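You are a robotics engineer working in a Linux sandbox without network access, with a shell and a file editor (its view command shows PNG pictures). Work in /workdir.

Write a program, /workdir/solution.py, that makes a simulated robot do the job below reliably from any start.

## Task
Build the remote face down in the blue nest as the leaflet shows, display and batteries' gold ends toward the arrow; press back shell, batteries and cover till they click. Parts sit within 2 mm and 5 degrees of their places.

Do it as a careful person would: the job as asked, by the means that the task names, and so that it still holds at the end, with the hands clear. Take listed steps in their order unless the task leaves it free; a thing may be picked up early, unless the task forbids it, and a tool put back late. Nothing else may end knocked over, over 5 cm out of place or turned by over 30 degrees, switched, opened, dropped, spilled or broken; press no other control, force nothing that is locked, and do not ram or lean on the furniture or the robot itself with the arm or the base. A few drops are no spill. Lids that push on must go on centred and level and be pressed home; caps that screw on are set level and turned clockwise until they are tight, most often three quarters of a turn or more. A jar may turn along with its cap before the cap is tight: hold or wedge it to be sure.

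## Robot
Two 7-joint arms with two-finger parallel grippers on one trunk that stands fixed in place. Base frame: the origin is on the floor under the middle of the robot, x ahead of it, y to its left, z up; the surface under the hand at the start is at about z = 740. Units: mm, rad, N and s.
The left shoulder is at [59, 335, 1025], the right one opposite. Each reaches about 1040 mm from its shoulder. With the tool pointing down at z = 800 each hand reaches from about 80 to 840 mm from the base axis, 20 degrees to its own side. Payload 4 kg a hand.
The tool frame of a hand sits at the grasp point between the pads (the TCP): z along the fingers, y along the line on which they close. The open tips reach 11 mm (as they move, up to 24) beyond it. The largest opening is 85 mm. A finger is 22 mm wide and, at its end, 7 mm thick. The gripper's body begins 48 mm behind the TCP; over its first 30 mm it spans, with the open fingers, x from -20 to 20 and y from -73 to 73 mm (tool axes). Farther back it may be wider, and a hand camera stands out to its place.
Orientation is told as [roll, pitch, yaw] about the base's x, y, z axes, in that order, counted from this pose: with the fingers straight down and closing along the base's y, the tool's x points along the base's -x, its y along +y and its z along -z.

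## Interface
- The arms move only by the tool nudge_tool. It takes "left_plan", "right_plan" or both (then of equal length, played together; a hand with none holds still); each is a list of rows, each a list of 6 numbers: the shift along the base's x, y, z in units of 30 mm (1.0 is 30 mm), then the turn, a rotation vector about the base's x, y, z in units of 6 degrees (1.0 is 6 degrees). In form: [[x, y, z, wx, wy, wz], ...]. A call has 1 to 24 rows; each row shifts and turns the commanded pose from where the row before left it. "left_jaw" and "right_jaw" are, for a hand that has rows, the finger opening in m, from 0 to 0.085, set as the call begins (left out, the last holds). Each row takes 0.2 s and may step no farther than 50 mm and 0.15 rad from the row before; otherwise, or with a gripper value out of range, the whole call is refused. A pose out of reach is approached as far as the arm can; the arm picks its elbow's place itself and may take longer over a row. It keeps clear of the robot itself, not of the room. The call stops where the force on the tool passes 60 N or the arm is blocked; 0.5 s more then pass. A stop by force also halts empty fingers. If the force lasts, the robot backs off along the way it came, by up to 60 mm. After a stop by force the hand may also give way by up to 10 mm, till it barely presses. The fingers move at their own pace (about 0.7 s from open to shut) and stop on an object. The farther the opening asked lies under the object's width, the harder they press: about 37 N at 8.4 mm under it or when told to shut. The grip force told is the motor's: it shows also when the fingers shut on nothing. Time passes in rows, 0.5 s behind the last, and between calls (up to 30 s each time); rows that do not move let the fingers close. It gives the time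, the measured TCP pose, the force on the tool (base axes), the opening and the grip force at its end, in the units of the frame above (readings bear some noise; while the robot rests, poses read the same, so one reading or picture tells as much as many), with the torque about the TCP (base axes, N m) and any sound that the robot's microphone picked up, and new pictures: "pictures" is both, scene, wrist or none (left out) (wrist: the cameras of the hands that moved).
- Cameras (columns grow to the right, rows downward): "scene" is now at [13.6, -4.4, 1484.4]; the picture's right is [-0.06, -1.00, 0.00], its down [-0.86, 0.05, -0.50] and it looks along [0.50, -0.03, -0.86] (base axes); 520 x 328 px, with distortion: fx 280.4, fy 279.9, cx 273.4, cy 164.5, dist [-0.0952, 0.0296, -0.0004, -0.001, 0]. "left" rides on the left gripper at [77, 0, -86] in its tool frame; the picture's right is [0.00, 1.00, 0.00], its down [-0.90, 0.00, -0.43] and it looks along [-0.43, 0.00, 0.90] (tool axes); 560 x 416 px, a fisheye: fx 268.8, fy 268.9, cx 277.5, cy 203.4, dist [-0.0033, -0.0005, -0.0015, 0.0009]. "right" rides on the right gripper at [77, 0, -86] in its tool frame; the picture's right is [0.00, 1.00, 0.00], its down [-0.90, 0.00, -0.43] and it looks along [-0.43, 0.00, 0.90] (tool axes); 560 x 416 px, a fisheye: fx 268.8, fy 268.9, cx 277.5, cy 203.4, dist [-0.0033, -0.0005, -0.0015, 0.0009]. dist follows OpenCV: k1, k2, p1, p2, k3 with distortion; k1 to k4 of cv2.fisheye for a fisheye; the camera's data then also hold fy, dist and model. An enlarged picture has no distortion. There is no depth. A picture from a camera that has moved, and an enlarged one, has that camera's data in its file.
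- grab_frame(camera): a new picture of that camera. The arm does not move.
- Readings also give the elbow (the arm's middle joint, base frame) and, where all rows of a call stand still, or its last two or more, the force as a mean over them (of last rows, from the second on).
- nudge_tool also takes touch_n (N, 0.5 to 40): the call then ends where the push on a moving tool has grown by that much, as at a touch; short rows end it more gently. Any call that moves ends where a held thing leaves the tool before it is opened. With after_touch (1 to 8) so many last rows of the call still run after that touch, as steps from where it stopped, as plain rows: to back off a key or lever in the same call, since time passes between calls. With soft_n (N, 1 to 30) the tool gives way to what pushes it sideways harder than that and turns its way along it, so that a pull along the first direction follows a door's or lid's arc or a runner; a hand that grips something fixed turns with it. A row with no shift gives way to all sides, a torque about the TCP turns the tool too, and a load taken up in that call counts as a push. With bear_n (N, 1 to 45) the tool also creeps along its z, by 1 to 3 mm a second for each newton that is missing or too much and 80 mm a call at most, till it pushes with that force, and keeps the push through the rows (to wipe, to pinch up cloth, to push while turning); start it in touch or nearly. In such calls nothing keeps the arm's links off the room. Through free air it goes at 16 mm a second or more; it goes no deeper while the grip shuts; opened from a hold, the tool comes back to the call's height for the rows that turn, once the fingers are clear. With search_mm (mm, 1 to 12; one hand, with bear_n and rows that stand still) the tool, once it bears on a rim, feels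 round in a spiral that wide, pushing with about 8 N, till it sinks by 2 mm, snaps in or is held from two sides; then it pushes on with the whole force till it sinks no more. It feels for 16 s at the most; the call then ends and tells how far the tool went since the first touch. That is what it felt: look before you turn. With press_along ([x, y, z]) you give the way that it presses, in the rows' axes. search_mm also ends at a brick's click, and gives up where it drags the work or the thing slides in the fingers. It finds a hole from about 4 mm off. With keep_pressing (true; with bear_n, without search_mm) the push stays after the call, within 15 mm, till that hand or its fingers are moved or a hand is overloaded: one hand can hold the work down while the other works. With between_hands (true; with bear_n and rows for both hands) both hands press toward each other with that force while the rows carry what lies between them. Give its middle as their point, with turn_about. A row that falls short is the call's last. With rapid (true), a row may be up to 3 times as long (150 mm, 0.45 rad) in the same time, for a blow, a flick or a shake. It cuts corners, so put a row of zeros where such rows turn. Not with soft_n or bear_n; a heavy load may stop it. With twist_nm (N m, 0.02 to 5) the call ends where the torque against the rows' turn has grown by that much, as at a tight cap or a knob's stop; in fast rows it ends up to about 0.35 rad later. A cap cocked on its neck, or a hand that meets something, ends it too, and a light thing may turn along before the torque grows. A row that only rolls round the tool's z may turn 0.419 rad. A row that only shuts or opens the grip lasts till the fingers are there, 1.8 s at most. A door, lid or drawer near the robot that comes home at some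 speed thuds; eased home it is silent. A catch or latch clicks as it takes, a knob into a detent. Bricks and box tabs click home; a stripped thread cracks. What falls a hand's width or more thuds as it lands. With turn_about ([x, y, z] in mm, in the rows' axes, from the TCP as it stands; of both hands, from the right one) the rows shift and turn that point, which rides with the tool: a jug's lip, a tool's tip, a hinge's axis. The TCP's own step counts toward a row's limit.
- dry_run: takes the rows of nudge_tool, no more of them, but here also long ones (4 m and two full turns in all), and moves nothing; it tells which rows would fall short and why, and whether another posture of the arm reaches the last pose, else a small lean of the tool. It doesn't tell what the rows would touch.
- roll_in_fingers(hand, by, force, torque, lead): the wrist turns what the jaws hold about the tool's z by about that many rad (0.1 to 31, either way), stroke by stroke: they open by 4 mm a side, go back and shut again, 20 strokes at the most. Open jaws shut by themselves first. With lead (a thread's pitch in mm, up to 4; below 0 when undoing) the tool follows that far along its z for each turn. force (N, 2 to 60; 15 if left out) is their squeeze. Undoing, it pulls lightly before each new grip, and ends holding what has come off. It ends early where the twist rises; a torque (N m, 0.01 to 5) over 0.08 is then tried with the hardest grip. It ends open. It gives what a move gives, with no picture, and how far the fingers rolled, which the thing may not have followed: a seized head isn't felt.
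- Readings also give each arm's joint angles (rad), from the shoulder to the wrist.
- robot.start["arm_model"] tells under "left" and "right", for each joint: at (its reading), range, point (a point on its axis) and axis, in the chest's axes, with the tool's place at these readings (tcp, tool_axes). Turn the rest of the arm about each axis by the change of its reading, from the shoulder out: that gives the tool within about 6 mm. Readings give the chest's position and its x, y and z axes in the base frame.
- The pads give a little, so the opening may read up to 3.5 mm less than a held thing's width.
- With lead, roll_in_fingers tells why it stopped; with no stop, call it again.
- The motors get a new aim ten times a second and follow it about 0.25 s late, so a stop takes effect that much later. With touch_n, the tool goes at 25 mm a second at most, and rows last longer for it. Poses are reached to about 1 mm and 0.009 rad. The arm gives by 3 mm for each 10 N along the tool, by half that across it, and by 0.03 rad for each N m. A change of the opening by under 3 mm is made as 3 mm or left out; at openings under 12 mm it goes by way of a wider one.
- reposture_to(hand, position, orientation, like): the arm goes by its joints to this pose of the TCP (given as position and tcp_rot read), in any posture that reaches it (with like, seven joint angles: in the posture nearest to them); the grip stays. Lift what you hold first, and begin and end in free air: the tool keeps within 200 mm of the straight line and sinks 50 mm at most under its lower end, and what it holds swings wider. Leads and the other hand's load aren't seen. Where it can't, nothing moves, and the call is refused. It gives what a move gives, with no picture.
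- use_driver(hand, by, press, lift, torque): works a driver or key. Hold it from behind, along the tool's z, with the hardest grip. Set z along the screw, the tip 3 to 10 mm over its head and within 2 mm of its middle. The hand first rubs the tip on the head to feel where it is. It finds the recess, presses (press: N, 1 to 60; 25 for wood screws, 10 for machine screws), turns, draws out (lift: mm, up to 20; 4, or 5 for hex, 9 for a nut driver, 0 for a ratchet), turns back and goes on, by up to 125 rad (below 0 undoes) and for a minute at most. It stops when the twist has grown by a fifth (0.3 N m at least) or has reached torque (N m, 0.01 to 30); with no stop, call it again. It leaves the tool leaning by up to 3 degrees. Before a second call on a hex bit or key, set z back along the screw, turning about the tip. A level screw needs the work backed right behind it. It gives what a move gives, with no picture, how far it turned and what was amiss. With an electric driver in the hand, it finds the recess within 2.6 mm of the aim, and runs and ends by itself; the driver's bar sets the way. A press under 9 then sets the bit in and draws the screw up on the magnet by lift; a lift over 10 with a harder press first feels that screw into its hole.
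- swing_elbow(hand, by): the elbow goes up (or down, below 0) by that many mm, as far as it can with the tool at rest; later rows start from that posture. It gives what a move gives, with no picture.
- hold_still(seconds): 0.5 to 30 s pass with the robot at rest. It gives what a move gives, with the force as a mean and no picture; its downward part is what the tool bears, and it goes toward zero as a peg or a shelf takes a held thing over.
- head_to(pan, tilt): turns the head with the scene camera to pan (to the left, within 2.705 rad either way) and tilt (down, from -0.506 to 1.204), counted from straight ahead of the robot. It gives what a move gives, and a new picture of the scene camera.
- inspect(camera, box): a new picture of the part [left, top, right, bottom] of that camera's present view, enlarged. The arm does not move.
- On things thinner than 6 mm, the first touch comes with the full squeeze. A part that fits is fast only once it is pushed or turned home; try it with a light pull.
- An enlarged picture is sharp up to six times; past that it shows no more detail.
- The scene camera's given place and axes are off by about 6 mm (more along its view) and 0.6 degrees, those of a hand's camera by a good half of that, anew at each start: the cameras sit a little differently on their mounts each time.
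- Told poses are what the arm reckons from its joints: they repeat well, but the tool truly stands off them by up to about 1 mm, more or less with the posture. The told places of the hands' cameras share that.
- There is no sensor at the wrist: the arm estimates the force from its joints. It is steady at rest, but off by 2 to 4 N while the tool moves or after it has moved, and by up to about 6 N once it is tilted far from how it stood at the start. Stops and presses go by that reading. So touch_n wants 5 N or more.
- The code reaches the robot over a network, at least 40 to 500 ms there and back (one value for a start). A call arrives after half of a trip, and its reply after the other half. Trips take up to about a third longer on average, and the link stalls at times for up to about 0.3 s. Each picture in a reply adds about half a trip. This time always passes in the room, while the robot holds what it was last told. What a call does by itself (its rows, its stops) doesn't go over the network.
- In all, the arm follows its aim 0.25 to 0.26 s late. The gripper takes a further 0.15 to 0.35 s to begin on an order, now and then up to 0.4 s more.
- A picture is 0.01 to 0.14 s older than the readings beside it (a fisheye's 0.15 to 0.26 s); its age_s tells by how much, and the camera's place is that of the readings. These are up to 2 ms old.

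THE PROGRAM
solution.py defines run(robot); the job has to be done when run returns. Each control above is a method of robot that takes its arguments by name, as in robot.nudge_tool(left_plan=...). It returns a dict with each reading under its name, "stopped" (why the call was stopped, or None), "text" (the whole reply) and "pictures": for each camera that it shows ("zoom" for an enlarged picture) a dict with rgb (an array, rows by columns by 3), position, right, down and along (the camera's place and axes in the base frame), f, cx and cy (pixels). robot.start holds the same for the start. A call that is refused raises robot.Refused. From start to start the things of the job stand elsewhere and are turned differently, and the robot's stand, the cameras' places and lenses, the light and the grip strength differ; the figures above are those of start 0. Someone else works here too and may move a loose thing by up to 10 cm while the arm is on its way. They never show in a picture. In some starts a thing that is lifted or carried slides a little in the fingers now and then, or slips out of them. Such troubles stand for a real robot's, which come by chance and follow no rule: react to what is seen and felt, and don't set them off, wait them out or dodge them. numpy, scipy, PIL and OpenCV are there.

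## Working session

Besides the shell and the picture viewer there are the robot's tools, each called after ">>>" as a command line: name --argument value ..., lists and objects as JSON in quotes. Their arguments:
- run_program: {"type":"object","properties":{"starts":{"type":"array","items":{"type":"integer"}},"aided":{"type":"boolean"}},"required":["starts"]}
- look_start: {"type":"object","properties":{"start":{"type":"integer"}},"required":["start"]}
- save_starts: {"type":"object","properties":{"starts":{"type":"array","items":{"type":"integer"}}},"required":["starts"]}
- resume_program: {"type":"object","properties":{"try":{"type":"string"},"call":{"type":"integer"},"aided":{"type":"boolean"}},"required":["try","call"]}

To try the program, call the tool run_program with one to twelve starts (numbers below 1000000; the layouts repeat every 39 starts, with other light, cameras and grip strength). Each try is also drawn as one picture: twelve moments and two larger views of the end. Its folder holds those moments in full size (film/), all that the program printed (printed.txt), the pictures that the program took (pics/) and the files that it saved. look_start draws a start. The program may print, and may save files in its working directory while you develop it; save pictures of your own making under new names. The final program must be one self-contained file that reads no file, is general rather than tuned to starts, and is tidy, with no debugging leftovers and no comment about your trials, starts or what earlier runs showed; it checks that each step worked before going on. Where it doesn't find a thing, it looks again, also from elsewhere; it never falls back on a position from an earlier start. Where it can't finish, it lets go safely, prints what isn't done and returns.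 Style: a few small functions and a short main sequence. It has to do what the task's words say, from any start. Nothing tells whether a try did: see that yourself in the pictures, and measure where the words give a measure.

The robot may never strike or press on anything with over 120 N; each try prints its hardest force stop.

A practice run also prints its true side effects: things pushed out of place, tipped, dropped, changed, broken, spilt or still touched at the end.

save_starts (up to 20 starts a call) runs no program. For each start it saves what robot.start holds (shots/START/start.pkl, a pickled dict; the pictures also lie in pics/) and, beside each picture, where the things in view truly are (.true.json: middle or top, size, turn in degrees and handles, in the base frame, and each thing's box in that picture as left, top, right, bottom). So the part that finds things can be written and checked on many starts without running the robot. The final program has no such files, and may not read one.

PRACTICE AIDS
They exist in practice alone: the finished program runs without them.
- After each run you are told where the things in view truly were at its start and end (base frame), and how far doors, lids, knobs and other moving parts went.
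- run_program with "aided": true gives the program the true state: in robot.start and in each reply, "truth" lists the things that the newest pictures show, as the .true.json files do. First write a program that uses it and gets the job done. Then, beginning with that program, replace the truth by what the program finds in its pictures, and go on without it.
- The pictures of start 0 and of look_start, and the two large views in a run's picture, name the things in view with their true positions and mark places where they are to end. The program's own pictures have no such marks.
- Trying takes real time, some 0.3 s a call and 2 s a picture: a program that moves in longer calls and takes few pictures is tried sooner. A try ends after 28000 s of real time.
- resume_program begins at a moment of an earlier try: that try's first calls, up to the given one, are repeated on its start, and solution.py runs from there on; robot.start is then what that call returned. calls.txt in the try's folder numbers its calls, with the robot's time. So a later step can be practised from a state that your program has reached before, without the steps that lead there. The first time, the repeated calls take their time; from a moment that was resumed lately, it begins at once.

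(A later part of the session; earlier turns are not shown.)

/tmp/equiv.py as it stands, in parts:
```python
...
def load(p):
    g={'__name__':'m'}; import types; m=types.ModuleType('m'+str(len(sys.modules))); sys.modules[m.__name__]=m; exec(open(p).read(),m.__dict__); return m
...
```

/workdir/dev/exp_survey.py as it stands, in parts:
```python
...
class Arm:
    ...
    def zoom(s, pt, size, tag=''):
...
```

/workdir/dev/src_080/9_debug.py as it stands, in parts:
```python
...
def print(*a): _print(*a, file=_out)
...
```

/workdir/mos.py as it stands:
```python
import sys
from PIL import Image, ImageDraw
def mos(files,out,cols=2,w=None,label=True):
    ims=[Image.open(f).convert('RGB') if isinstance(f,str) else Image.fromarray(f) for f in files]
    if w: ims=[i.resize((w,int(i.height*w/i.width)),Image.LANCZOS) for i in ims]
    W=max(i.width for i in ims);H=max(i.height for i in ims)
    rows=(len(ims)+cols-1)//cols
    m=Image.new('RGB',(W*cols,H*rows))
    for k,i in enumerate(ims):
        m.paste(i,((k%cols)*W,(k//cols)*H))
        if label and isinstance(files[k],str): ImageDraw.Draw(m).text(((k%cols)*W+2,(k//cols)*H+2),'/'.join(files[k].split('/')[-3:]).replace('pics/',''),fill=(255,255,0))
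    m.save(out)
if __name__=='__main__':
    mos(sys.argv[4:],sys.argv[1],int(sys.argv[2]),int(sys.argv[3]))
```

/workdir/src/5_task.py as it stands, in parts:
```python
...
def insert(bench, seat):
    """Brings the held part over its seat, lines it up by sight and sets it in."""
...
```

>>> run_program --starts '[267,268,269,270,271,272,273]'

```text
start 267: the program ran to its end; ended at 683 s after 342 calls; force stops 0; side effects: none; picture: runs/081_start267/film.png
truly, at the start (base frame, mm): front shell middle [773.0, 211.0, 754.0], turned -114.0 degrees; rubber keypad middle [619.0, 268.0, 746.0], turned -34.0 degrees; display middle [769.0, 325.0, 754.0], turned -98.0 degrees; circuit board middle [702.0, 548.0, 746.0], turned 125.0 degrees; infrared window middle [693.0, -68.0, 749.0], turned -62.0 degrees; back shell middle [612.0, -232.0, 751.0], turned 86.0 degrees; small battery middle [677.0, -106.0, 757.0], turned -90.0 degrees; small battery middle [677.0, -181.0, 757.0], turned -90.0 degrees; battery cover middle [546.0, 67.0, 743.0], turned 111.0 degrees
truly, at the end (base frame, mm): front shell middle [725.0, 111.0, 756.0], turned -90.0 degrees; rubber keypad middle [713.0, 110.0, 754.0], turned -90.0 degrees; display middle [771.0, 110.0, 755.0], turned -90.0 degrees; circuit board middle [724.0, 111.0, 763.0], turned -90.0 degrees; back shell middle [725.0, 111.0, 765.0], turned -90.0 degrees; small battery middle [679.0, 99.0, 766.0], turned -91.0 degrees; small battery middle [679.0, 123.0, 766.0], turned -91.0 degrees; battery cover middle [680.0, 111.0, 770.0], turned 90.0 degrees
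The remote is built.

start 268: the program ran to its end; ended at 829 s after 402 calls; force stops 0; side effects: none; picture: runs/081_start268/film.png
truly, at the start (base frame, mm): front shell middle [508.0, 198.0, 749.0], turned -92.0 degrees; rubber keypad middle [469.0, 370.0, 743.0], turned -137.0 degrees; display middle [725.0, 375.0, 754.0], turned -90.0 degrees; circuit board middle [754.0, 475.0, 754.0], turned -106.0 degrees; infrared window middle [709.0, -126.0, 749.0], turned -62.0 degrees; back shell middle [715.0, 40.0, 753.0], turned -59.0 degrees; small battery middle [627.0, -56.0, 757.0], turned -90.0 degrees; small battery middle [627.0, -131.0, 757.0], turned -90.0 degrees; battery cover middle [474.0, -184.0, 743.0], turned -87.0 degrees
truly, at the end (base frame, mm): front shell middle [675.0, 160.0, 756.0], turned -90.0 degrees; rubber keypad middle [662.0, 160.0, 754.0], turned -90.0 degrees; display middle [721.0, 161.0, 755.0], turned -90.0 degrees; circuit board middle [674.0, 160.0, 763.0], turned -90.0 degrees; back shell middle [675.0, 160.0, 765.0], turned -90.0 degrees; small battery middle [629.0, 148.0, 766.0], turned -91.0 degrees; small battery middle [629.0, 172.0, 766.0], turned -89.0 degrees; battery cover middle [630.0, 160.0, 770.0], turned -90.0 degrees
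The remote is built.

start 269: the program ran to its end; ended at 839 s after 407 calls; force stops 0; side effects: none; picture: runs/081_start269/film.png
truly, at the start (base frame, mm): front shell middle [628.0, 268.0, 756.0], turned 136.0 degrees; rubber keypad middle [433.0, 186.0, 743.0], turned 115.0 degrees; display middle [675.0, 375.0, 754.0], turned -90.0 degrees; circuit board middle [690.0, 470.0, 756.0], turned -143.0 degrees; infrared window middle [569.0, -99.0, 749.0], turned -96.0 degrees; back shell middle [564.0, 10.0, 753.0], turned -79.0 degrees; small battery middle [577.0, -56.0, 757.0], turned -90.0 degrees; small battery middle [577.0, -131.0, 757.0], turned -90.0 degrees; battery cover middle [708.0, -258.0, 743.0], turned 21.0 degrees; leaflet middle [869.0, 88.0, 873.0], turned -84.0 degrees
truly, at the end (base frame, mm): front shell middle [625.0, 161.0, 756.0], turned -90.0 degrees; rubber keypad middle [612.0, 161.0, 754.0], turned -90.0 degrees; display middle [671.0, 161.0, 755.0], turned -90.0 degrees; circuit board middle [624.0, 161.0, 763.0], turned -90.0 degrees; infrared window middle [697.0, 161.0, 759.0], turned -90.0 degrees; back shell middle [625.0, 161.0, 765.0], turned -90.0 degrees; small battery middle [579.0, 148.0, 766.0], turned -91.0 degrees; small battery middle [579.0, 172.0, 766.0], turned -90.0 degrees; battery cover middle [580.0, 161.0, 770.0], turned 91.0 degrees
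Setback: the left arm did not get through: stopped in row 6 (left hand): the held thing left the tool; the commanded pose is now the measured one
Setback: the grip on the battery cover missed
The remote is built.

start 270: the program ran to its end; ended at 739 s after 334 calls; force stops 0; side effects: none; picture: runs/081_start270/film.png
truly, at the start (base frame, mm): front shell middle [687.0, 127.0, 750.0], turned 101.0 degrees; rubber keypad middle [392.0, 287.0, 743.0], turned -121.0 degrees; display middle [667.0, 273.0, 754.0], turned -94.0 degrees; circuit board middle [594.0, 322.0, 758.0], turned 169.0 degrees; infrared window middle [650.0, -232.0, 749.0], turned -106.0 degrees; back shell middle [404.0, -204.0, 749.0], turned -172.0 degrees; small battery middle [577.0, -156.0, 757.0], turned -90.0 degrees; small battery middle [577.0, -231.0, 757.0], turned -90.0 degrees; battery cover middle [451.0, 21.0, 743.0], turned 87.0 degrees
truly, at the end (base frame, mm): front shell middle [625.0, 60.0, 756.0], turned -90.0 degrees; rubber keypad middle [612.0, 60.0, 754.0], turned -90.0 degrees; display middle [671.0, 60.0, 755.0], turned -90.0 degrees; circuit board middle [624.0, 60.0, 763.0], turned -90.0 degrees; infrared window middle [698.0, 60.0, 759.0], turned -90.0 degrees; back shell middle [625.0, 60.0, 765.0], turned -90.0 degrees; small battery middle [579.0, 48.0, 766.0], turned -90.0 degrees; small battery middle [579.0, 72.0, 766.0], turned -90.0 degrees; battery cover middle [580.0, 60.0, 770.0], turned 90.0 degrees
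The remote is built.

start 271: the program ran to its end; ended at 639 s after 358 calls; force stops 0; side effects: none; picture: runs/081_start271/film.png
truly, at the start (base frame, mm): front shell middle [622.0, 315.0, 756.0], turned 178.0 degrees; rubber keypad middle [514.0, 142.0, 743.0], turned -158.0 degrees; display middle [720.0, 379.0, 754.0], turned -81.0 degrees; circuit board middle [663.0, 582.0, 746.0], turned -88.0 degrees; infrared window middle [671.0, -117.0, 749.0], turned -86.0 degrees; back shell middle [612.0, 2.0, 753.0], turned 94.0 degrees; small battery middle [627.0, -56.0, 757.0], turned -90.0 degrees; small battery middle [627.0, -131.0, 757.0], turned -90.0 degrees; battery cover middle [694.0, 106.0, 751.0], turned 66.0 degrees
truly, at the end (base frame, mm): front shell middle [675.0, 160.0, 756.0], turned -90.0 degrees; rubber keypad middle [662.0, 160.0, 754.0], turned -90.0 degrees; display middle [721.0, 160.0, 755.0], turned -90.0 degrees; circuit board middle [674.0, 160.0, 763.0], turned -90.0 degrees; infrared window middle [748.0, 160.0, 759.0], turned -90.0 degrees; back shell middle [675.0, 160.0, 765.0], turned -90.0 degrees; small battery middle [629.0, 148.0, 766.0], turned -90.0 degrees; small battery middle [629.0, 172.0, 766.0], turned -90.0 degrees; battery cover middle [630.0, 160.0, 770.0], turned -90.0 degrees
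The remote is built.

start 272: the program ran to its end; ended at 761 s after 359 calls; force stops 0; side effects: none; picture: runs/081_start272/film.png
truly, at the start (base frame, mm): front shell middle [476.0, 164.0, 744.0], turned -3.0 degrees; rubber keypad middle [563.0, 127.0, 748.0], turned 109.0 degrees; display middle [673.0, 275.0, 754.0], turned -88.0 degrees; circuit board middle [712.0, 398.0, 754.0], turned 143.0 degrees; infrared window middle [645.0, -236.0, 749.0], turned -104.0 degrees; back shell middle [539.0, -15.0, 751.0], turned -102.0 degrees; small battery middle [577.0, -156.0, 757.0], turned -90.0 degrees; small battery middle [577.0, -231.0, 757.0], turned -90.0 degrees; battery cover middle [417.0, -150.0, 743.0], turned 124.0 degrees; leaflet middle [847.0, -38.0, 873.0], turned -91.0 degrees
truly, at the end (base frame, mm): front shell middle [625.0, 60.0, 756.0], turned -90.0 degrees; rubber keypad middle [612.0, 60.0, 754.0], turned -90.0 degrees; display middle [670.0, 60.0, 754.0], turned -90.0 degrees; circuit board middle [624.0, 60.0, 764.0], turned -91.0 degrees; infrared window middle [697.0, 60.0, 759.0], turned -90.0 degrees; back shell middle [625.0, 60.0, 765.0], turned -90.0 degrees; small battery middle [579.0, 48.0, 766.0], turned -89.0 degrees; small battery middle [579.0, 72.0, 766.0], turned -89.0 degrees; battery cover middle [580.0, 60.0, 770.0], turned 90.0 degrees
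The remote is built.

start 273: the program ran to its end; ended at 1842 s after 619 calls; force stops 0; side effects: none; picture: runs/081_start273/film.png
truly, at the start (base frame, mm): front shell middle [703.0, 242.0, 757.0], turned 122.0 degrees; rubber keypad middle [466.0, 88.0, 743.0], turned 180.0 degrees; display middle [725.0, 275.0, 754.0], turned -90.0 degrees; circuit board middle [653.0, 429.0, 750.0], turned -125.0 degrees; infrared window middle [676.0, -205.0, 749.0], turned -86.0 degrees; back shell middle [674.0, -80.0, 753.0], turned -85.0 degrees; small battery middle [627.0, -156.0, 757.0], turned -90.0 degrees; small battery middle [627.0, -231.0, 757.0], turned -90.0 degrees; battery cover middle [702.0, -355.0, 743.0], turned 117.0 degrees
truly, at the end (base frame, mm): front shell middle [675.0, 60.0, 756.0], turned -90.0 degrees; rubber keypad middle [663.0, 60.0, 754.0], turned -90.0 degrees; display middle [721.0, 60.0, 755.0], turned -90.0 degrees; circuit board middle [674.0, 60.0, 763.0], turned -90.0 degrees; infrared window middle [748.0, 61.0, 759.0], turned -90.0 degrees; back shell middle [675.0, 60.0, 765.0], turned -90.0 degrees; small battery middle [629.0, 73.0, 766.0], turned -91.0 degrees; small battery middle [629.0, 49.0, 766.0], turned -91.0 degrees; battery cover middle [630.0, 60.0, 770.0], turned 89.0 degrees
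Setback: the front shell has moved
Setback: the front shell has moved
The remote is built.
```

```bash
cd /workdir; cat show.py; ls runs/081_start267; ls runs/081_start267/pics | wc -l; ls runs/081_start267/pics | head; grep -n -i "snap\|click" runs/081_start267/calls.txt | cut -c1-200; sed -n 1,6p runs/081_start267/calls.txt | cut -c1-200
```

```text
import pickle,sys
import numpy as np, cv2
from mos import mos
run=sys.argv[1]; L=pickle.load(open(f'runs/{run}/log.pkl','rb'))
cols=int(sys.argv[2]); w=int(sys.argv[3])
sel=sys.argv[4:]
exec(open('/workdir/dev/off.py').read())
def g(i,z):
    z=dict(z); z['rgb']=rgb(z)
    if z.get('fits'):
        a=FakeArm(); a.camera_error=z['cal']; a.opening=z['jaw']; a.pose=z['H']
        last={n:(globals()[n],T) for who,n,T,q,g0 in sorted(z['fits'],key=lambda f:f[3]) if n}
        im=draw(View(z,a),list(last.values()))
        cv2.putText(im,f"{i} {z.get('tag','')}",(4,20),0,0.7,(255,255,0),2); return im
    im=np.clip(z['rgb']*(235/np.percentile(z['rgb'],99.5)),0,255).astype(np.uint8).copy()
    cv2.putText(im,f"{i} {z.get('tag','')}",(4,20),0,0.7,(255,255,0),2); return im
idx=[]
for s in sel:
    if ':' in s: a,b=s.split(':'); idx+=list(range(len(L)))[int(a or 0):int(b) if b else None]
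    elif s.lstrip('-').isdigit(): idx.append(int(s))
    else: idx+=[i for i,z in enumerate(L) if s in z.get('tag','')]
mos([g(i,L[i]) for i in idx or range(len(L))],'/tmp/m.png',cols,w)
calls.txt
film
film.png
pics
printed.txt
solution.py
220
000_left.json
000_left.png
000_right.json
000_right.png
000_scene.json
000_scene.png
004_scene.json
004_scene.png
005_zoom.json
005_zoom.png
1 7.6 s reposture_to
2 10.1 s reposture_to
3 11.3 s head_to
4 11.6 s inspect
5 13.8 s nudge_tool
6 16.6 s nudge_tool
```

View /workdir/runs/081_start267/film.png

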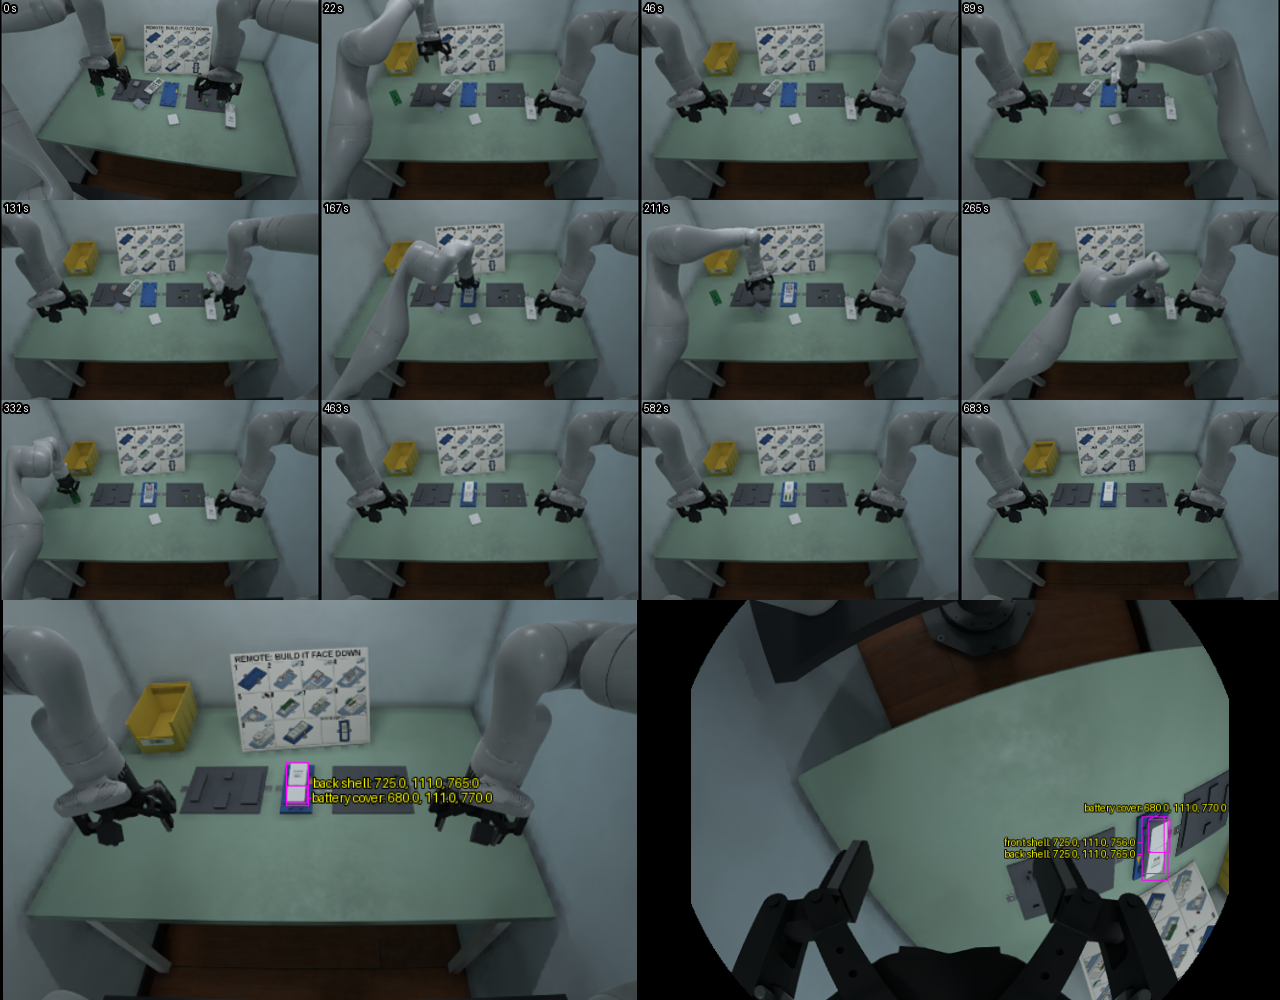

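```bash
cd /workdir; cat > dev/late.py <<'E'
"""late.py N cols w RUN... : the last N enlarged pictures of clean runs"""
import sys,glob,cv2,numpy as np
sys.path.insert(0,'/workdir')
from mos import mos
a,b=map(int,sys.argv[1].split(':')); ims=[]
for run in sys.argv[4:]:
    fs=sorted(glob.glob(f'/workdir/runs/{run}/pics/*zoom.png'),key=lambda f:int(f.split('/')[-1].split('_')[0]))
    for f in fs[a:b or None]:
        im=cv2.imread(f)[...,::-1]; im=np.clip(im*(235/np.percentile(im,99.5)),0,255).astype(np.uint8).copy()
        cv2.putText(im,run[-3:]+' '+f.split('/')[-1][:4],(4,24),0,0.9,(255,255,0),2); ims.append(im)
mos(ims,'/tmp/m.png',int(sys.argv[2]),int(sys.argv[3]))
E
python dev/late.py -46:-34 6 260 081_start267 081_start268
```

```text
(no output)
```

View /tmp/m.png

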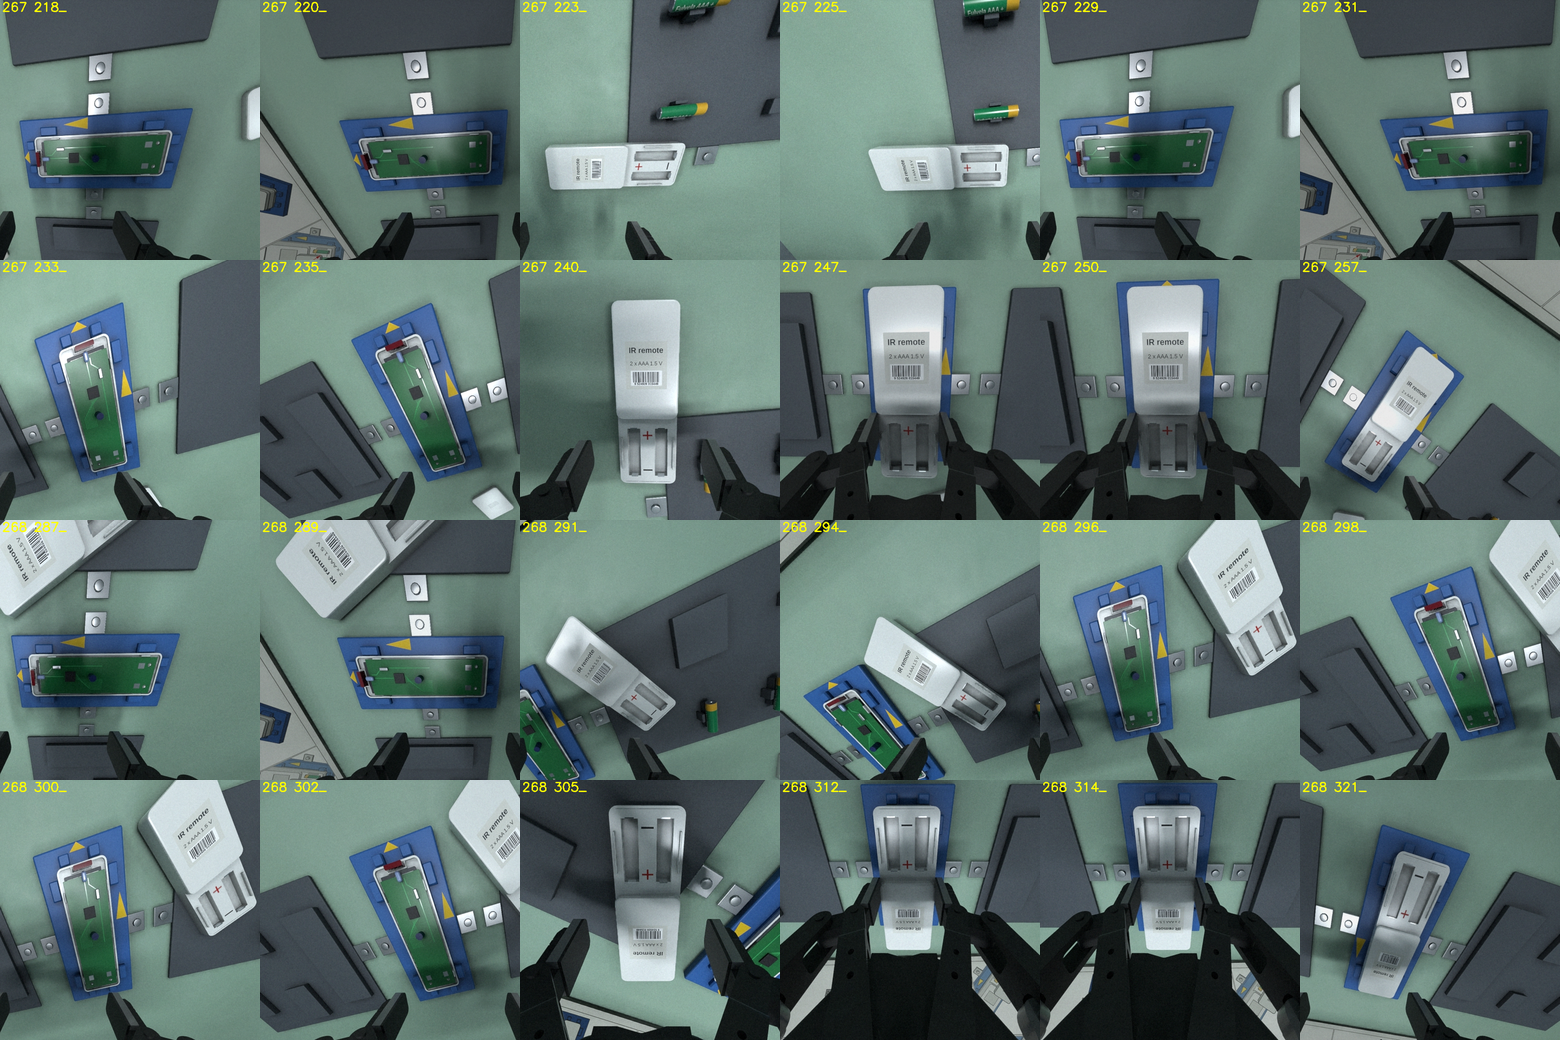

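```bash
cd /workdir; md5sum solution.py
```

```text
09c0e4d244e3183ab6fc826eca50ec9b  solution.py
```

>>> run_program --starts '[274,275,276,277,278,279,280]'

```text
start 274: the program ran to its end; ended at 699 s after 361 calls; force stops 0; side effects: none; picture: runs/082_start274/film.png
truly, at the start (base frame, mm): front shell middle [598.0, 213.0, 756.0], turned -88.0 degrees; rubber keypad middle [619.0, 80.0, 755.0], turned -144.0 degrees; display middle [675.0, 276.0, 754.0], turned -89.0 degrees; circuit board middle [496.0, 43.0, 746.0], turned 12.0 degrees; infrared window middle [640.0, -235.0, 749.0], turned -99.0 degrees; back shell middle [625.0, -75.0, 753.0], turned -90.0 degrees; small battery middle [577.0, -156.0, 757.0], turned -90.0 degrees; small battery middle [577.0, -231.0, 757.0], turned -90.0 degrees; battery cover middle [743.0, -228.0, 746.0], turned -15.0 degrees; leaflet middle [879.0, 194.0, 873.0], turned -91.0 degrees
truly, at the end (base frame, mm): front shell middle [625.0, 60.0, 756.0], turned -90.0 degrees; rubber keypad middle [612.0, 61.0, 754.0], turned -90.0 degrees; display middle [671.0, 60.0, 755.0], turned -91.0 degrees; circuit board middle [624.0, 61.0, 763.0], turned -90.0 degrees; infrared window middle [698.0, 60.0, 759.0], turned -90.0 degrees; back shell middle [625.0, 60.0, 765.0], turned -90.0 degrees; small battery middle [579.0, 49.0, 766.0], turned -91.0 degrees; small battery middle [579.0, 73.0, 766.0], turned -91.0 degrees; battery cover middle [580.0, 61.0, 770.0], turned -90.0 degrees
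The remote is built.

start 275: the program ran to its end; ended at 593 s after 336 calls; force stops 0; side effects: none; picture: runs/082_start275/film.png
truly, at the start (base frame, mm): front shell middle [478.0, 120.0, 744.0], turned -163.0 degrees; rubber keypad middle [678.0, 401.0, 743.0], turned -80.0 degrees; display middle [674.0, 221.0, 754.0], turned -84.0 degrees; circuit board middle [662.0, 87.0, 751.0], turned -88.0 degrees; infrared window middle [697.0, -254.0, 749.0], turned -82.0 degrees; back shell middle [469.0, -110.0, 751.0], turned -82.0 degrees; small battery middle [577.0, -206.0, 757.0], turned -90.0 degrees; small battery middle [577.0, -281.0, 757.0], turned -90.0 degrees; battery cover middle [475.0, -338.0, 743.0], turned -136.0 degrees; leaflet middle [865.0, 55.0, 873.0], turned -88.0 degrees
truly, at the end (base frame, mm): front shell middle [625.0, 10.0, 756.0], turned -90.0 degrees; rubber keypad middle [612.0, 10.0, 754.0], turned -90.0 degrees; display middle [671.0, 11.0, 755.0], turned -90.0 degrees; circuit board middle [624.0, 10.0, 763.0], turned -90.0 degrees; infrared window middle [698.0, 10.0, 759.0], turned -90.0 degrees; back shell middle [625.0, 10.0, 765.0], turned -90.0 degrees; small battery middle [579.0, -1.0, 766.0], turned -89.0 degrees; small battery middle [579.0, 22.0, 766.0], turned -89.0 degrees; battery cover middle [580.0, 10.0, 770.0], turned -90.0 degrees
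The remote is built.

start 276: the program ran to its end; ended at 633 s after 339 calls; force stops 0; side effects: none; picture: runs/082_start276/film.png
truly, at the start (base frame, mm): front shell middle [582.0, 267.0, 756.0], turned -143.0 degrees; rubber keypad middle [475.0, 235.0, 743.0], turned -7.0 degrees; display middle [679.0, 325.0, 754.0], turned -86.0 degrees; circuit board middle [551.0, 433.0, 750.0], turned 131.0 degrees; infrared window middle [609.0, -139.0, 749.0], turned -92.0 degrees; back shell middle [496.0, 35.0, 751.0], turned -107.0 degrees; small battery middle [577.0, -106.0, 757.0], turned -90.0 degrees; small battery middle [577.0, -181.0, 757.0], turned -90.0 degrees; battery cover middle [525.0, -273.0, 743.0], turned 173.0 degrees; leaflet middle [865.0, 102.0, 873.0], turned -88.0 degrees
truly, at the end (base frame, mm): front shell middle [625.0, 110.0, 756.0], turned -90.0 degrees; rubber keypad middle [612.0, 110.0, 754.0], turned -90.0 degrees; display middle [671.0, 110.0, 755.0], turned -90.0 degrees; circuit board middle [624.0, 110.0, 763.0], turned -90.0 degrees; infrared window middle [698.0, 111.0, 759.0], turned -90.0 degrees; back shell middle [625.0, 110.0, 765.0], turned -90.0 degrees; small battery middle [579.0, 98.0, 766.0], turned -90.0 degrees; small battery middle [579.0, 122.0, 766.0], turned -90.0 degrees; battery cover middle [580.0, 110.0, 770.0], turned 90.0 degrees
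Setback: the right arm did not get through: stopped in row 20 (right hand): the arm was blocked (upper arm on something outside); the commanded pose is now the measured one
The remote is built.

start 277: the program ran to its end; ended at 827 s after 360 calls; force stops 0; side effects: none; picture: runs/082_start277/film.png
truly, at the start (base frame, mm): front shell middle [659.0, 171.0, 756.0], turned -108.0 degrees; rubber keypad middle [524.0, 368.0, 746.0], turned 101.0 degrees; display middle [674.0, 275.0, 754.0], turned -97.0 degrees; circuit board middle [640.0, 449.0, 749.0], turned 135.0 degrees; infrared window middle [639.0, -222.0, 749.0], turned -82.0 degrees; back shell middle [529.0, -24.0, 751.0], turned 49.0 degrees; small battery middle [577.0, -156.0, 757.0], turned -90.0 degrees; small battery middle [577.0, -231.0, 757.0], turned -90.0 degrees; battery cover middle [501.0, -231.0, 743.0], turned 7.0 degrees
truly, at the end (base frame, mm): front shell middle [625.0, 60.0, 756.0], turned -90.0 degrees; rubber keypad middle [612.0, 60.0, 754.0], turned -90.0 degrees; display middle [671.0, 60.0, 755.0], turned -90.0 degrees; circuit board middle [624.0, 60.0, 763.0], turned -90.0 degrees; infrared window middle [698.0, 60.0, 759.0], turned -90.0 degrees; back shell middle [625.0, 60.0, 765.0], turned -90.0 degrees; small battery middle [579.0, 48.0, 766.0], turned -90.0 degrees; small battery middle [579.0, 72.0, 766.0], turned -90.0 degrees; battery cover middle [580.0, 60.0, 770.0], turned -90.0 degrees
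The remote is built.

start 278: the program ran to its end; ended at 684 s after 377 calls; force stops 0; side effects: none; picture: runs/082_start278/film.png
truly, at the start (base frame, mm): front shell middle [631.0, 332.0, 744.0], turned 82.0 degrees; rubber keypad middle [686.0, -88.0, 755.0], turned -143.0 degrees; display middle [725.0, 125.0, 754.0], turned -90.0 degrees; circuit board middle [625.0, 150.0, 757.0], turned -121.0 degrees; infrared window middle [700.0, -356.0, 749.0], turned -94.0 degrees; back shell middle [489.0, -69.0, 749.0], turned 24.0 degrees; small battery middle [627.0, -306.0, 757.0], turned -90.0 degrees; small battery middle [627.0, -381.0, 757.0], turned -90.0 degrees; battery cover middle [706.0, -277.0, 752.0], turned 46.0 degrees
truly, at the end (base frame, mm): front shell middle [675.0, -90.0, 756.0], turned -90.0 degrees; rubber keypad middle [662.0, -90.0, 754.0], turned -90.0 degrees; display middle [721.0, -90.0, 755.0], turned -90.0 degrees; circuit board middle [674.0, -89.0, 763.0], turned -90.0 degrees; infrared window middle [747.0, -90.0, 759.0], turned -90.0 degrees; back shell middle [675.0, -90.0, 765.0], turned -90.0 degrees; small battery middle [629.0, -102.0, 766.0], turned -91.0 degrees; small battery middle [629.0, -78.0, 766.0], turned -90.0 degrees; battery cover middle [630.0, -90.0, 770.0], turned 90.0 degrees
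The remote is built.

start 279: the program ran to its end; ended at 773 s after 363 calls; force stops 0; side effects: none; picture: runs/082_start279/film.png
truly, at the start (base frame, mm): front shell middle [667.0, 78.0, 756.0], turned -9.0 degrees; rubber keypad middle [769.0, 420.0, 743.0], turned -71.0 degrees; display middle [726.0, 223.0, 754.0], turned -102.0 degrees; circuit board middle [464.0, 195.0, 746.0], turned -2.0 degrees; infrared window middle [678.0, -255.0, 749.0], turned -73.0 degrees; back shell middle [506.0, -17.0, 749.0], turned 141.0 degrees; small battery middle [627.0, -206.0, 757.0], turned -90.0 degrees; small battery middle [627.0, -281.0, 757.0], turned -90.0 degrees; battery cover middle [686.0, -135.0, 747.0], turned -112.0 degrees; leaflet middle [913.0, 1.0, 873.0], turned -84.0 degrees
truly, at the end (base frame, mm): front shell middle [675.0, 10.0, 756.0], turned -90.0 degrees; rubber keypad middle [662.0, 10.0, 754.0], turned -90.0 degrees; display middle [721.0, 10.0, 755.0], turned -90.0 degrees; circuit board middle [674.0, 10.0, 763.0], turned -90.0 degrees; infrared window middle [748.0, 10.0, 759.0], turned -90.0 degrees; back shell middle [675.0, 10.0, 765.0], turned -90.0 degrees; small battery middle [629.0, -2.0, 766.0], turned -91.0 degrees; small battery middle [629.0, 22.0, 766.0], turned -91.0 degrees; battery cover middle [630.0, 10.0, 770.0], turned -90.0 degrees
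Setback: the battery cover has moved
The remote is built.

start 280: the program ran to its end; ended at 1753 s after 642 calls; force stops 1, the hardest at 60 N; side effects: none; picture: runs/082_start280/film.png
truly, at the start (base frame, mm): front shell middle [657.0, 246.0, 756.0], turned 174.0 degrees; rubber keypad middle [639.0, -13.0, 747.0], turned -95.0 degrees; display middle [675.0, 275.0, 754.0], turned -90.0 degrees; circuit board middle [688.0, 465.0, 746.0], turned 60.0 degrees; infrared window middle [691.0, -239.0, 749.0], turned -60.0 degrees; back shell middle [410.0, -185.0, 749.0], turned 173.0 degrees; small battery middle [577.0, -156.0, 757.0], turned -90.0 degrees; small battery middle [577.0, -231.0, 757.0], turned -90.0 degrees; battery cover middle [460.0, 72.0, 743.0], turned 9.0 degrees; leaflet middle [884.0, -67.0, 873.0], turned -103.0 degrees
truly, at the end (base frame, mm): front shell middle [625.0, 60.0, 756.0], turned -90.0 degrees; rubber keypad middle [612.0, 60.0, 754.0], turned -90.0 degrees; display middle [671.0, 60.0, 755.0], turned -89.0 degrees; circuit board middle [624.0, 61.0, 763.0], turned -90.0 degrees; back shell middle [625.0, 60.0, 765.0], turned -90.0 degrees; small battery middle [579.0, 48.0, 766.0], turned -89.0 degrees; small battery middle [579.0, 72.0, 766.0], turned -89.0 degrees; battery cover middle [580.0, 60.0, 770.0], turned -90.0 degrees
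Setback: the keypad cannot be set in as it is held
Setback: the right arm did not get through: stopped in row 5 (right hand): the held thing left the tool; the commanded pose is now the measured one
The remote is built.
```

```bash
cd /workdir; md5sum solution.py dev/final_081.py; python dev/late.py -46:-28 6 260 082_start280; cat runs/082_start276/printed.txt; awk '{printf "%s:%s:%s ", $1, $2, substr($4,1,3)}' runs/082_start276/calls.txt | fold -w 200; echo; ls runs/082_start276/film
```

```text
09c0e4d244e3183ab6fc826eca50ec9b  solution.py
09c0e4d244e3183ab6fc826eca50ec9b  dev/final_081.py
Setback: the right arm did not get through: stopped in row 20 (right hand): the arm was blocked (upper arm on something outside); the commanded pose is now the measured one
The remote is built.
1:2.3:rep 2:4.5:rep 3:5.8:hea 4:6.0:ins 5:8.1:nud 6:10.7:nud 7:10.8:ins 8:13.3:nud 9:13.4:ins 10:16.3:nud 11:16.4:ins 12:18.9:nud 13:19.0:ins 14:21.5:nud 15:23.7:nud 16:23.8:ins 17:26.3:nud 18:26.4:in
s 19:29.1:nud 20:29.1:ins 21:31.4:nud 22:31.6:ins 23:39.3:nud 24:42.7:nud 25:42.8:ins 26:44.8:nud 27:44.9:ins 28:49.8:nud 29:49.9:ins 30:54.4:nud 31:54.5:ins 32:59.0:nud 33:59.1:ins 34:65.0:nud 35:69.
0:nud 36:72.8:nud 37:72.9:ins 38:74.9:nud 39:75.1:ins 40:80.2:nud 41:80.3:ins 42:85.0:nud 43:85.0:ins 44:89.8:nud 45:89.8:ins 46:105.8:nud 47:105.9:ins 48:107.9:nud 49:108.0:ins 50:113.7:nud 51:116.7:
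nud 52:122.2:nud 53:123.8:nud 54:123.8:ins 55:125.9:nud 56:126.0:ins 57:130.6:nud 58:130.7:ins 59:132.7:nud 60:132.8:ins 61:139.8:nud 62:142.4:nud 63:142.5:ins 64:144.0:nud 65:146.2:nud 66:148.2:nud 6
7:149.4:nud 68:154.8:nud 69:160.2:nud 70:160.3:ins 71:161.8:nud 72:161.9:ins 73:163.2:nud 74:165.0:nud 75:167.2:nud 76:168.4:nud 77:170.5:nud 78:170.6:ins 79:172.7:nud 80:172.8:ins 81:175.7:nud 82:175
.8:ins 83:177.9:nud 84:178.0:ins 85:184.1:nud 86:185.9:nud 87:186.0:ins 88:187.5:nud 89:189.7:nud 90:191.9:nud 91:193.2:nud 92:195.8:nud 93:195.9:ins 94:197.4:nud 95:197.5:ins 96:198.8:nud 97:200.6:nu
d 98:201.4:nud 99:203.2:nud 100:204.4:nud 101:206.6:nud 102:206.8:ins 103:208.8:nud 104:208.9:ins 105:212.9:nud 106:213.1:ins 107:215.1:nud 108:215.2:ins 109:217.9:nud 110:218.0:ins 111:219.5:nud 112:
221.7:nud 113:223.7:nud 114:224.9:nud 115:229.3:nud 116:229.4:ins 117:230.9:nud 118:231.0:ins 119:232.3:nud 120:234.1:nud 121:234.9:nud 122:236.7:nud 123:237.9:nud 124:240.0:nud 125:240.1:ins 126:242.
1:nud 127:242.2:ins 128:246.3:nud 129:250.1:nud 130:250.2:ins 131:252.3:nud 132:252.4:ins 133:256.4:nud 134:261.6:nud 135:261.7:ins 136:263.2:nud 137:265.4:nud 138:267.4:nud 139:268.6:nud 140:271.5:nu
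d 141:271.6:ins 142:273.0:nud 143:273.1:ins 144:274.4:nud 145:275.6:nud 146:276.9:nud 147:278.3:nud 148:279.1:nud 149:280.9:nud 150:282.1:nud 151:284.4:nud 152:284.4:ins 153:286.5:nud 154:286.6:ins 15
5:290.4:nud 156:290.5:ins 157:292.6:nud 158:292.7:ins 159:297.2:nud 160:297.3:ins 161:299.4:nud 162:299.5:ins 163:302.0:nud 164:302.1:ins 165:304.2:nud 166:304.3:ins 167:306.8:nud 168:306.9:ins 169:30
9.0:nud 170:309.3:ins 171:315.9:nud 172:316.8:nud 173:316.9:ins 174:318.4:nud 175:320.6:nud 176:322.6:nud 177:323.8:nud 178:329.2:nud 179:332.4:nud 180:332.5:ins 181:334.0:nud 182:334.1:ins 183:335.4:
nud 184:337.2:nud 185:339.0:nud 186:340.2:nud 187:342.3:nud 188:342.4:ins 189:344.4:nud 190:344.6:ins 191:349.1:nud 192:349.2:ins 193:351.3:nud 194:351.4:ins 195:356.1:nud 196:356.2:ins 197:358.3:nud 
198:358.4:ins 199:360.7:nud 200:360.8:ins 201:362.9:nud 202:363.0:ins 203:369.3:nud 204:371.2:nud 205:371.4:ins 206:372.8:nud 207:375.1:nud 208:377.1:nud 209:378.3:nud 210:380.7:nud 211:380.8:ins 212:
382.3:nud 213:382.4:ins 214:383.6:nud 215:386.5:nud 216:387.9:nud 217:389.7:nud 218:390.9:nud 219:392.9:nud 220:393.1:ins 221:395.1:nud 222:395.2:ins 223:398.9:nud 224:400.5:nud 225:404.6:nud 226:405.
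8:nud 227:410.7:nud 228:410.8:ins 229:412.9:nud 230:413.0:ins 231:417.7:nud 232:421.5:nud 233:421.6:ins 234:423.7:nud 235:423.8:ins 236:428.9:nud 237:429.1:ins 238:430.6:nud 239:432.8:nud 240:434.8:nu
d 241:436.0:nud 242:439.0:nud 243:439.1:ins 244:440.6:nud 245:440.7:ins 246:442.0:nud 247:443.6:nud 248:445.4:nud 249:446.8:nud 250:452.4:nud 251:453.2:nud 252:453.3:ins 253:455.4:nud 254:455.5:ins 25
5:460.3:nud 256:461.7:nud 257:466.6:nud 258:468.0:nud 259:471.9:nud 260:472.0:ins 261:473.9:nud 262:474.0:ins 263:476.7:nud 264:476.8:ins 265:478.9:nud 266:479.0:ins 267:485.4:nud 268:488.8:nud 269:48
8.9:ins 270:490.4:nud 271:492.6:nud 272:494.6:nud 273:495.9:nud 274:498.5:nud 275:498.6:ins 276:500.1:nud 277:500.1:ins 278:501.4:nud 279:503.0:nud 280:504.9:nud 281:506.1:nud 282:510.1:nud 283:510.3:
ins 284:512.3:nud 285:512.4:ins 286:518.6:nud 287:520.2:nud 288:525.2:nud 289:526.6:nud 290:532.3:nud 291:533.3:nud 292:533.4:ins 293:535.5:nud 294:535.6:ins 295:540.2:nud 296:540.3:ins 297:542.4:nud 
298:542.5:ins 299:548.4:nud 300:550.0:nud 301:554.1:nud 302:554.2:ins 303:556.3:nud 304:556.4:ins 305:559.0:nud 306:559.0:ins 307:561.1:nud 308:561.2:ins 309:565.5:nud 310:571.3:nud 311:575.5:nud 312:
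575.6:ins 313:577.1:nud 314:579.3:nud 315:581.3:nud 316:582.5:nud 317:588.0:nud 318:593.0:nud 319:593.1:ins 320:594.5:nud 321:594.6:ins 322:595.9:nud 323:597.7:nud 324:599.5:nud 325:600.8:nud 326:604.
8:nud 327:604.9:ins 328:606.8:nud 329:606.9:ins 330:612.7:nud 331:614.1:nud 332:618.1:nud 333:619.4:nud 334:625.0:nud 335:626.0:nud 336:626.1:ins 337:628.2:nud 338:628.3:ins 339:633.0:nud 
00_0s.png
01_21s.png
02_50s.png
03_80s.png
04_122s.png
05_160s.png
06_218s.png
07_271s.png
08_335s.png
09_418s.png
10_519s.png
11_633s.png
```

View /tmp/m.png

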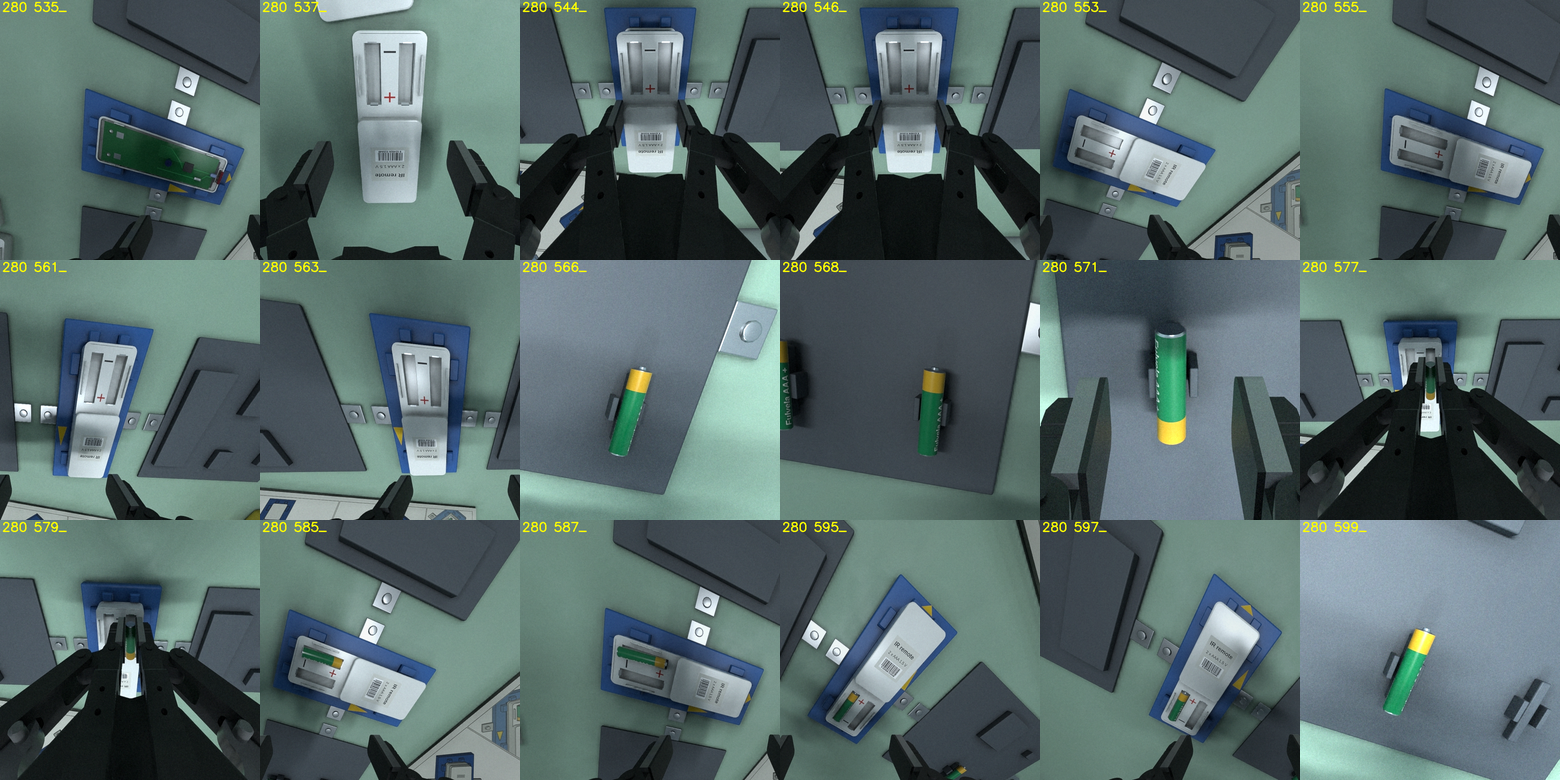

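View /workdir/runs/082_start276/film.png

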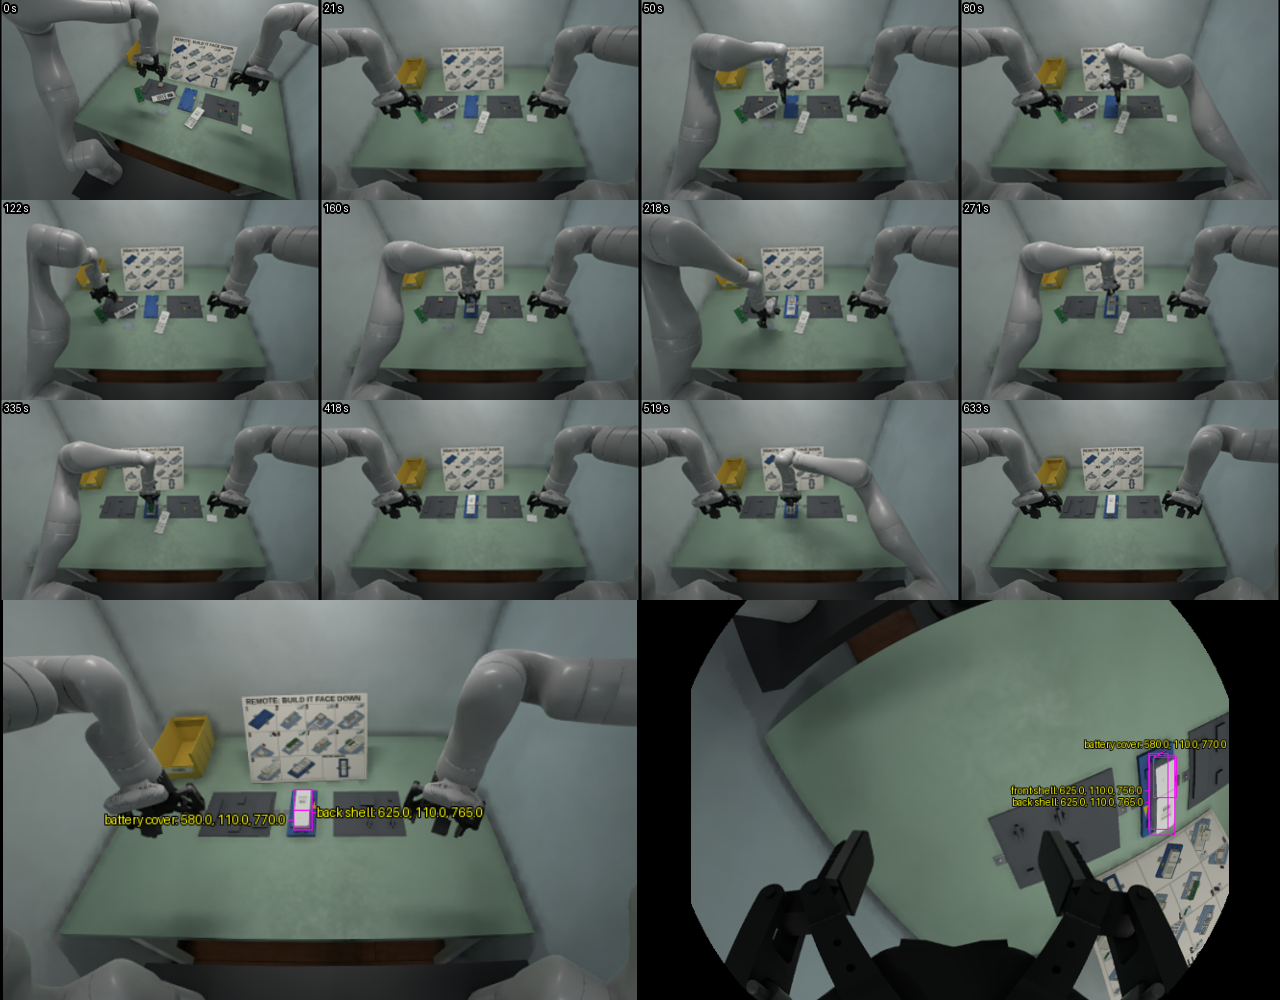

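```bash
cd /workdir; grep -l "something outside" runs/0[5-8]*_start*/printed.txt runs/0[5-8]*_start*/dbg.txt 2>/dev/null; ls -d runs/0[5-8]*_start* | wc -l; grep -h -B3 "Setback.*something outside" runs/0[6-8]*_start*/dbg.txt | cut -c1-230 | head -30; python - <<'E'
import json,glob,cv2,numpy as np
from mos import mos
for n in (336,338):
    d=json.load(open(f'runs/082_start276/pics/{n}_zoom.json')); print(n,{k:d[k] for k in ('position','right','down','along')})
fs=sorted(glob.glob('runs/082_start280/pics/*zoom.png'))
ims=[]
for f in fs:
    n=int(f.split('/')[-1].split('_')[0])
    if 528<=n<=535:
        im=cv2.imread(f)[...,::-1]; ims.append(np.clip(im*(260/np.percentile(im,99.5)),0,255).astype(np.uint8))
mos(ims,'/tmp/m.png',2,700)
E
```

```text
runs/050_start16/printed.txt
runs/082_start276/printed.txt
runs/066_start221/dbg.txt
123
stand_up infrared window 
  pick infrared window ('right', array([19.3, -0. , 18.4,  0. , 68. ,  0. ]), 18, np.float64(18.5))
      mv r t438 [-218.5 -125.1   83.7  -82.4   64.1   -0. ] miss [-20.3 -14.6  37.1] F [0.5, 1.3, 0.7] w 40.5 0.1 stopped in row 22 (right hand): the arm was blocked (upper arm on something outside); the   
Setback: the right arm did not get through: stopped in row 22 (right hand): the arm was blocked (upper arm on something outside); the commanded pose is now the measured one
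336 {'position': [556.8, -226.2, 915.6], 'right': [0.1249, -0.9922, -0.0026], 'down': [-0.8961, -0.114, 0.429], 'along': [-0.426, -0.0513, -0.9033]}
338 {'position': [567.6, -310.0, 915.6], 'right': [0.1176, -0.9931, 0.0021], 'down': [-0.8965, -0.1053, 0.4303], 'along': [-0.4271, -0.0524, -0.9027]}
```

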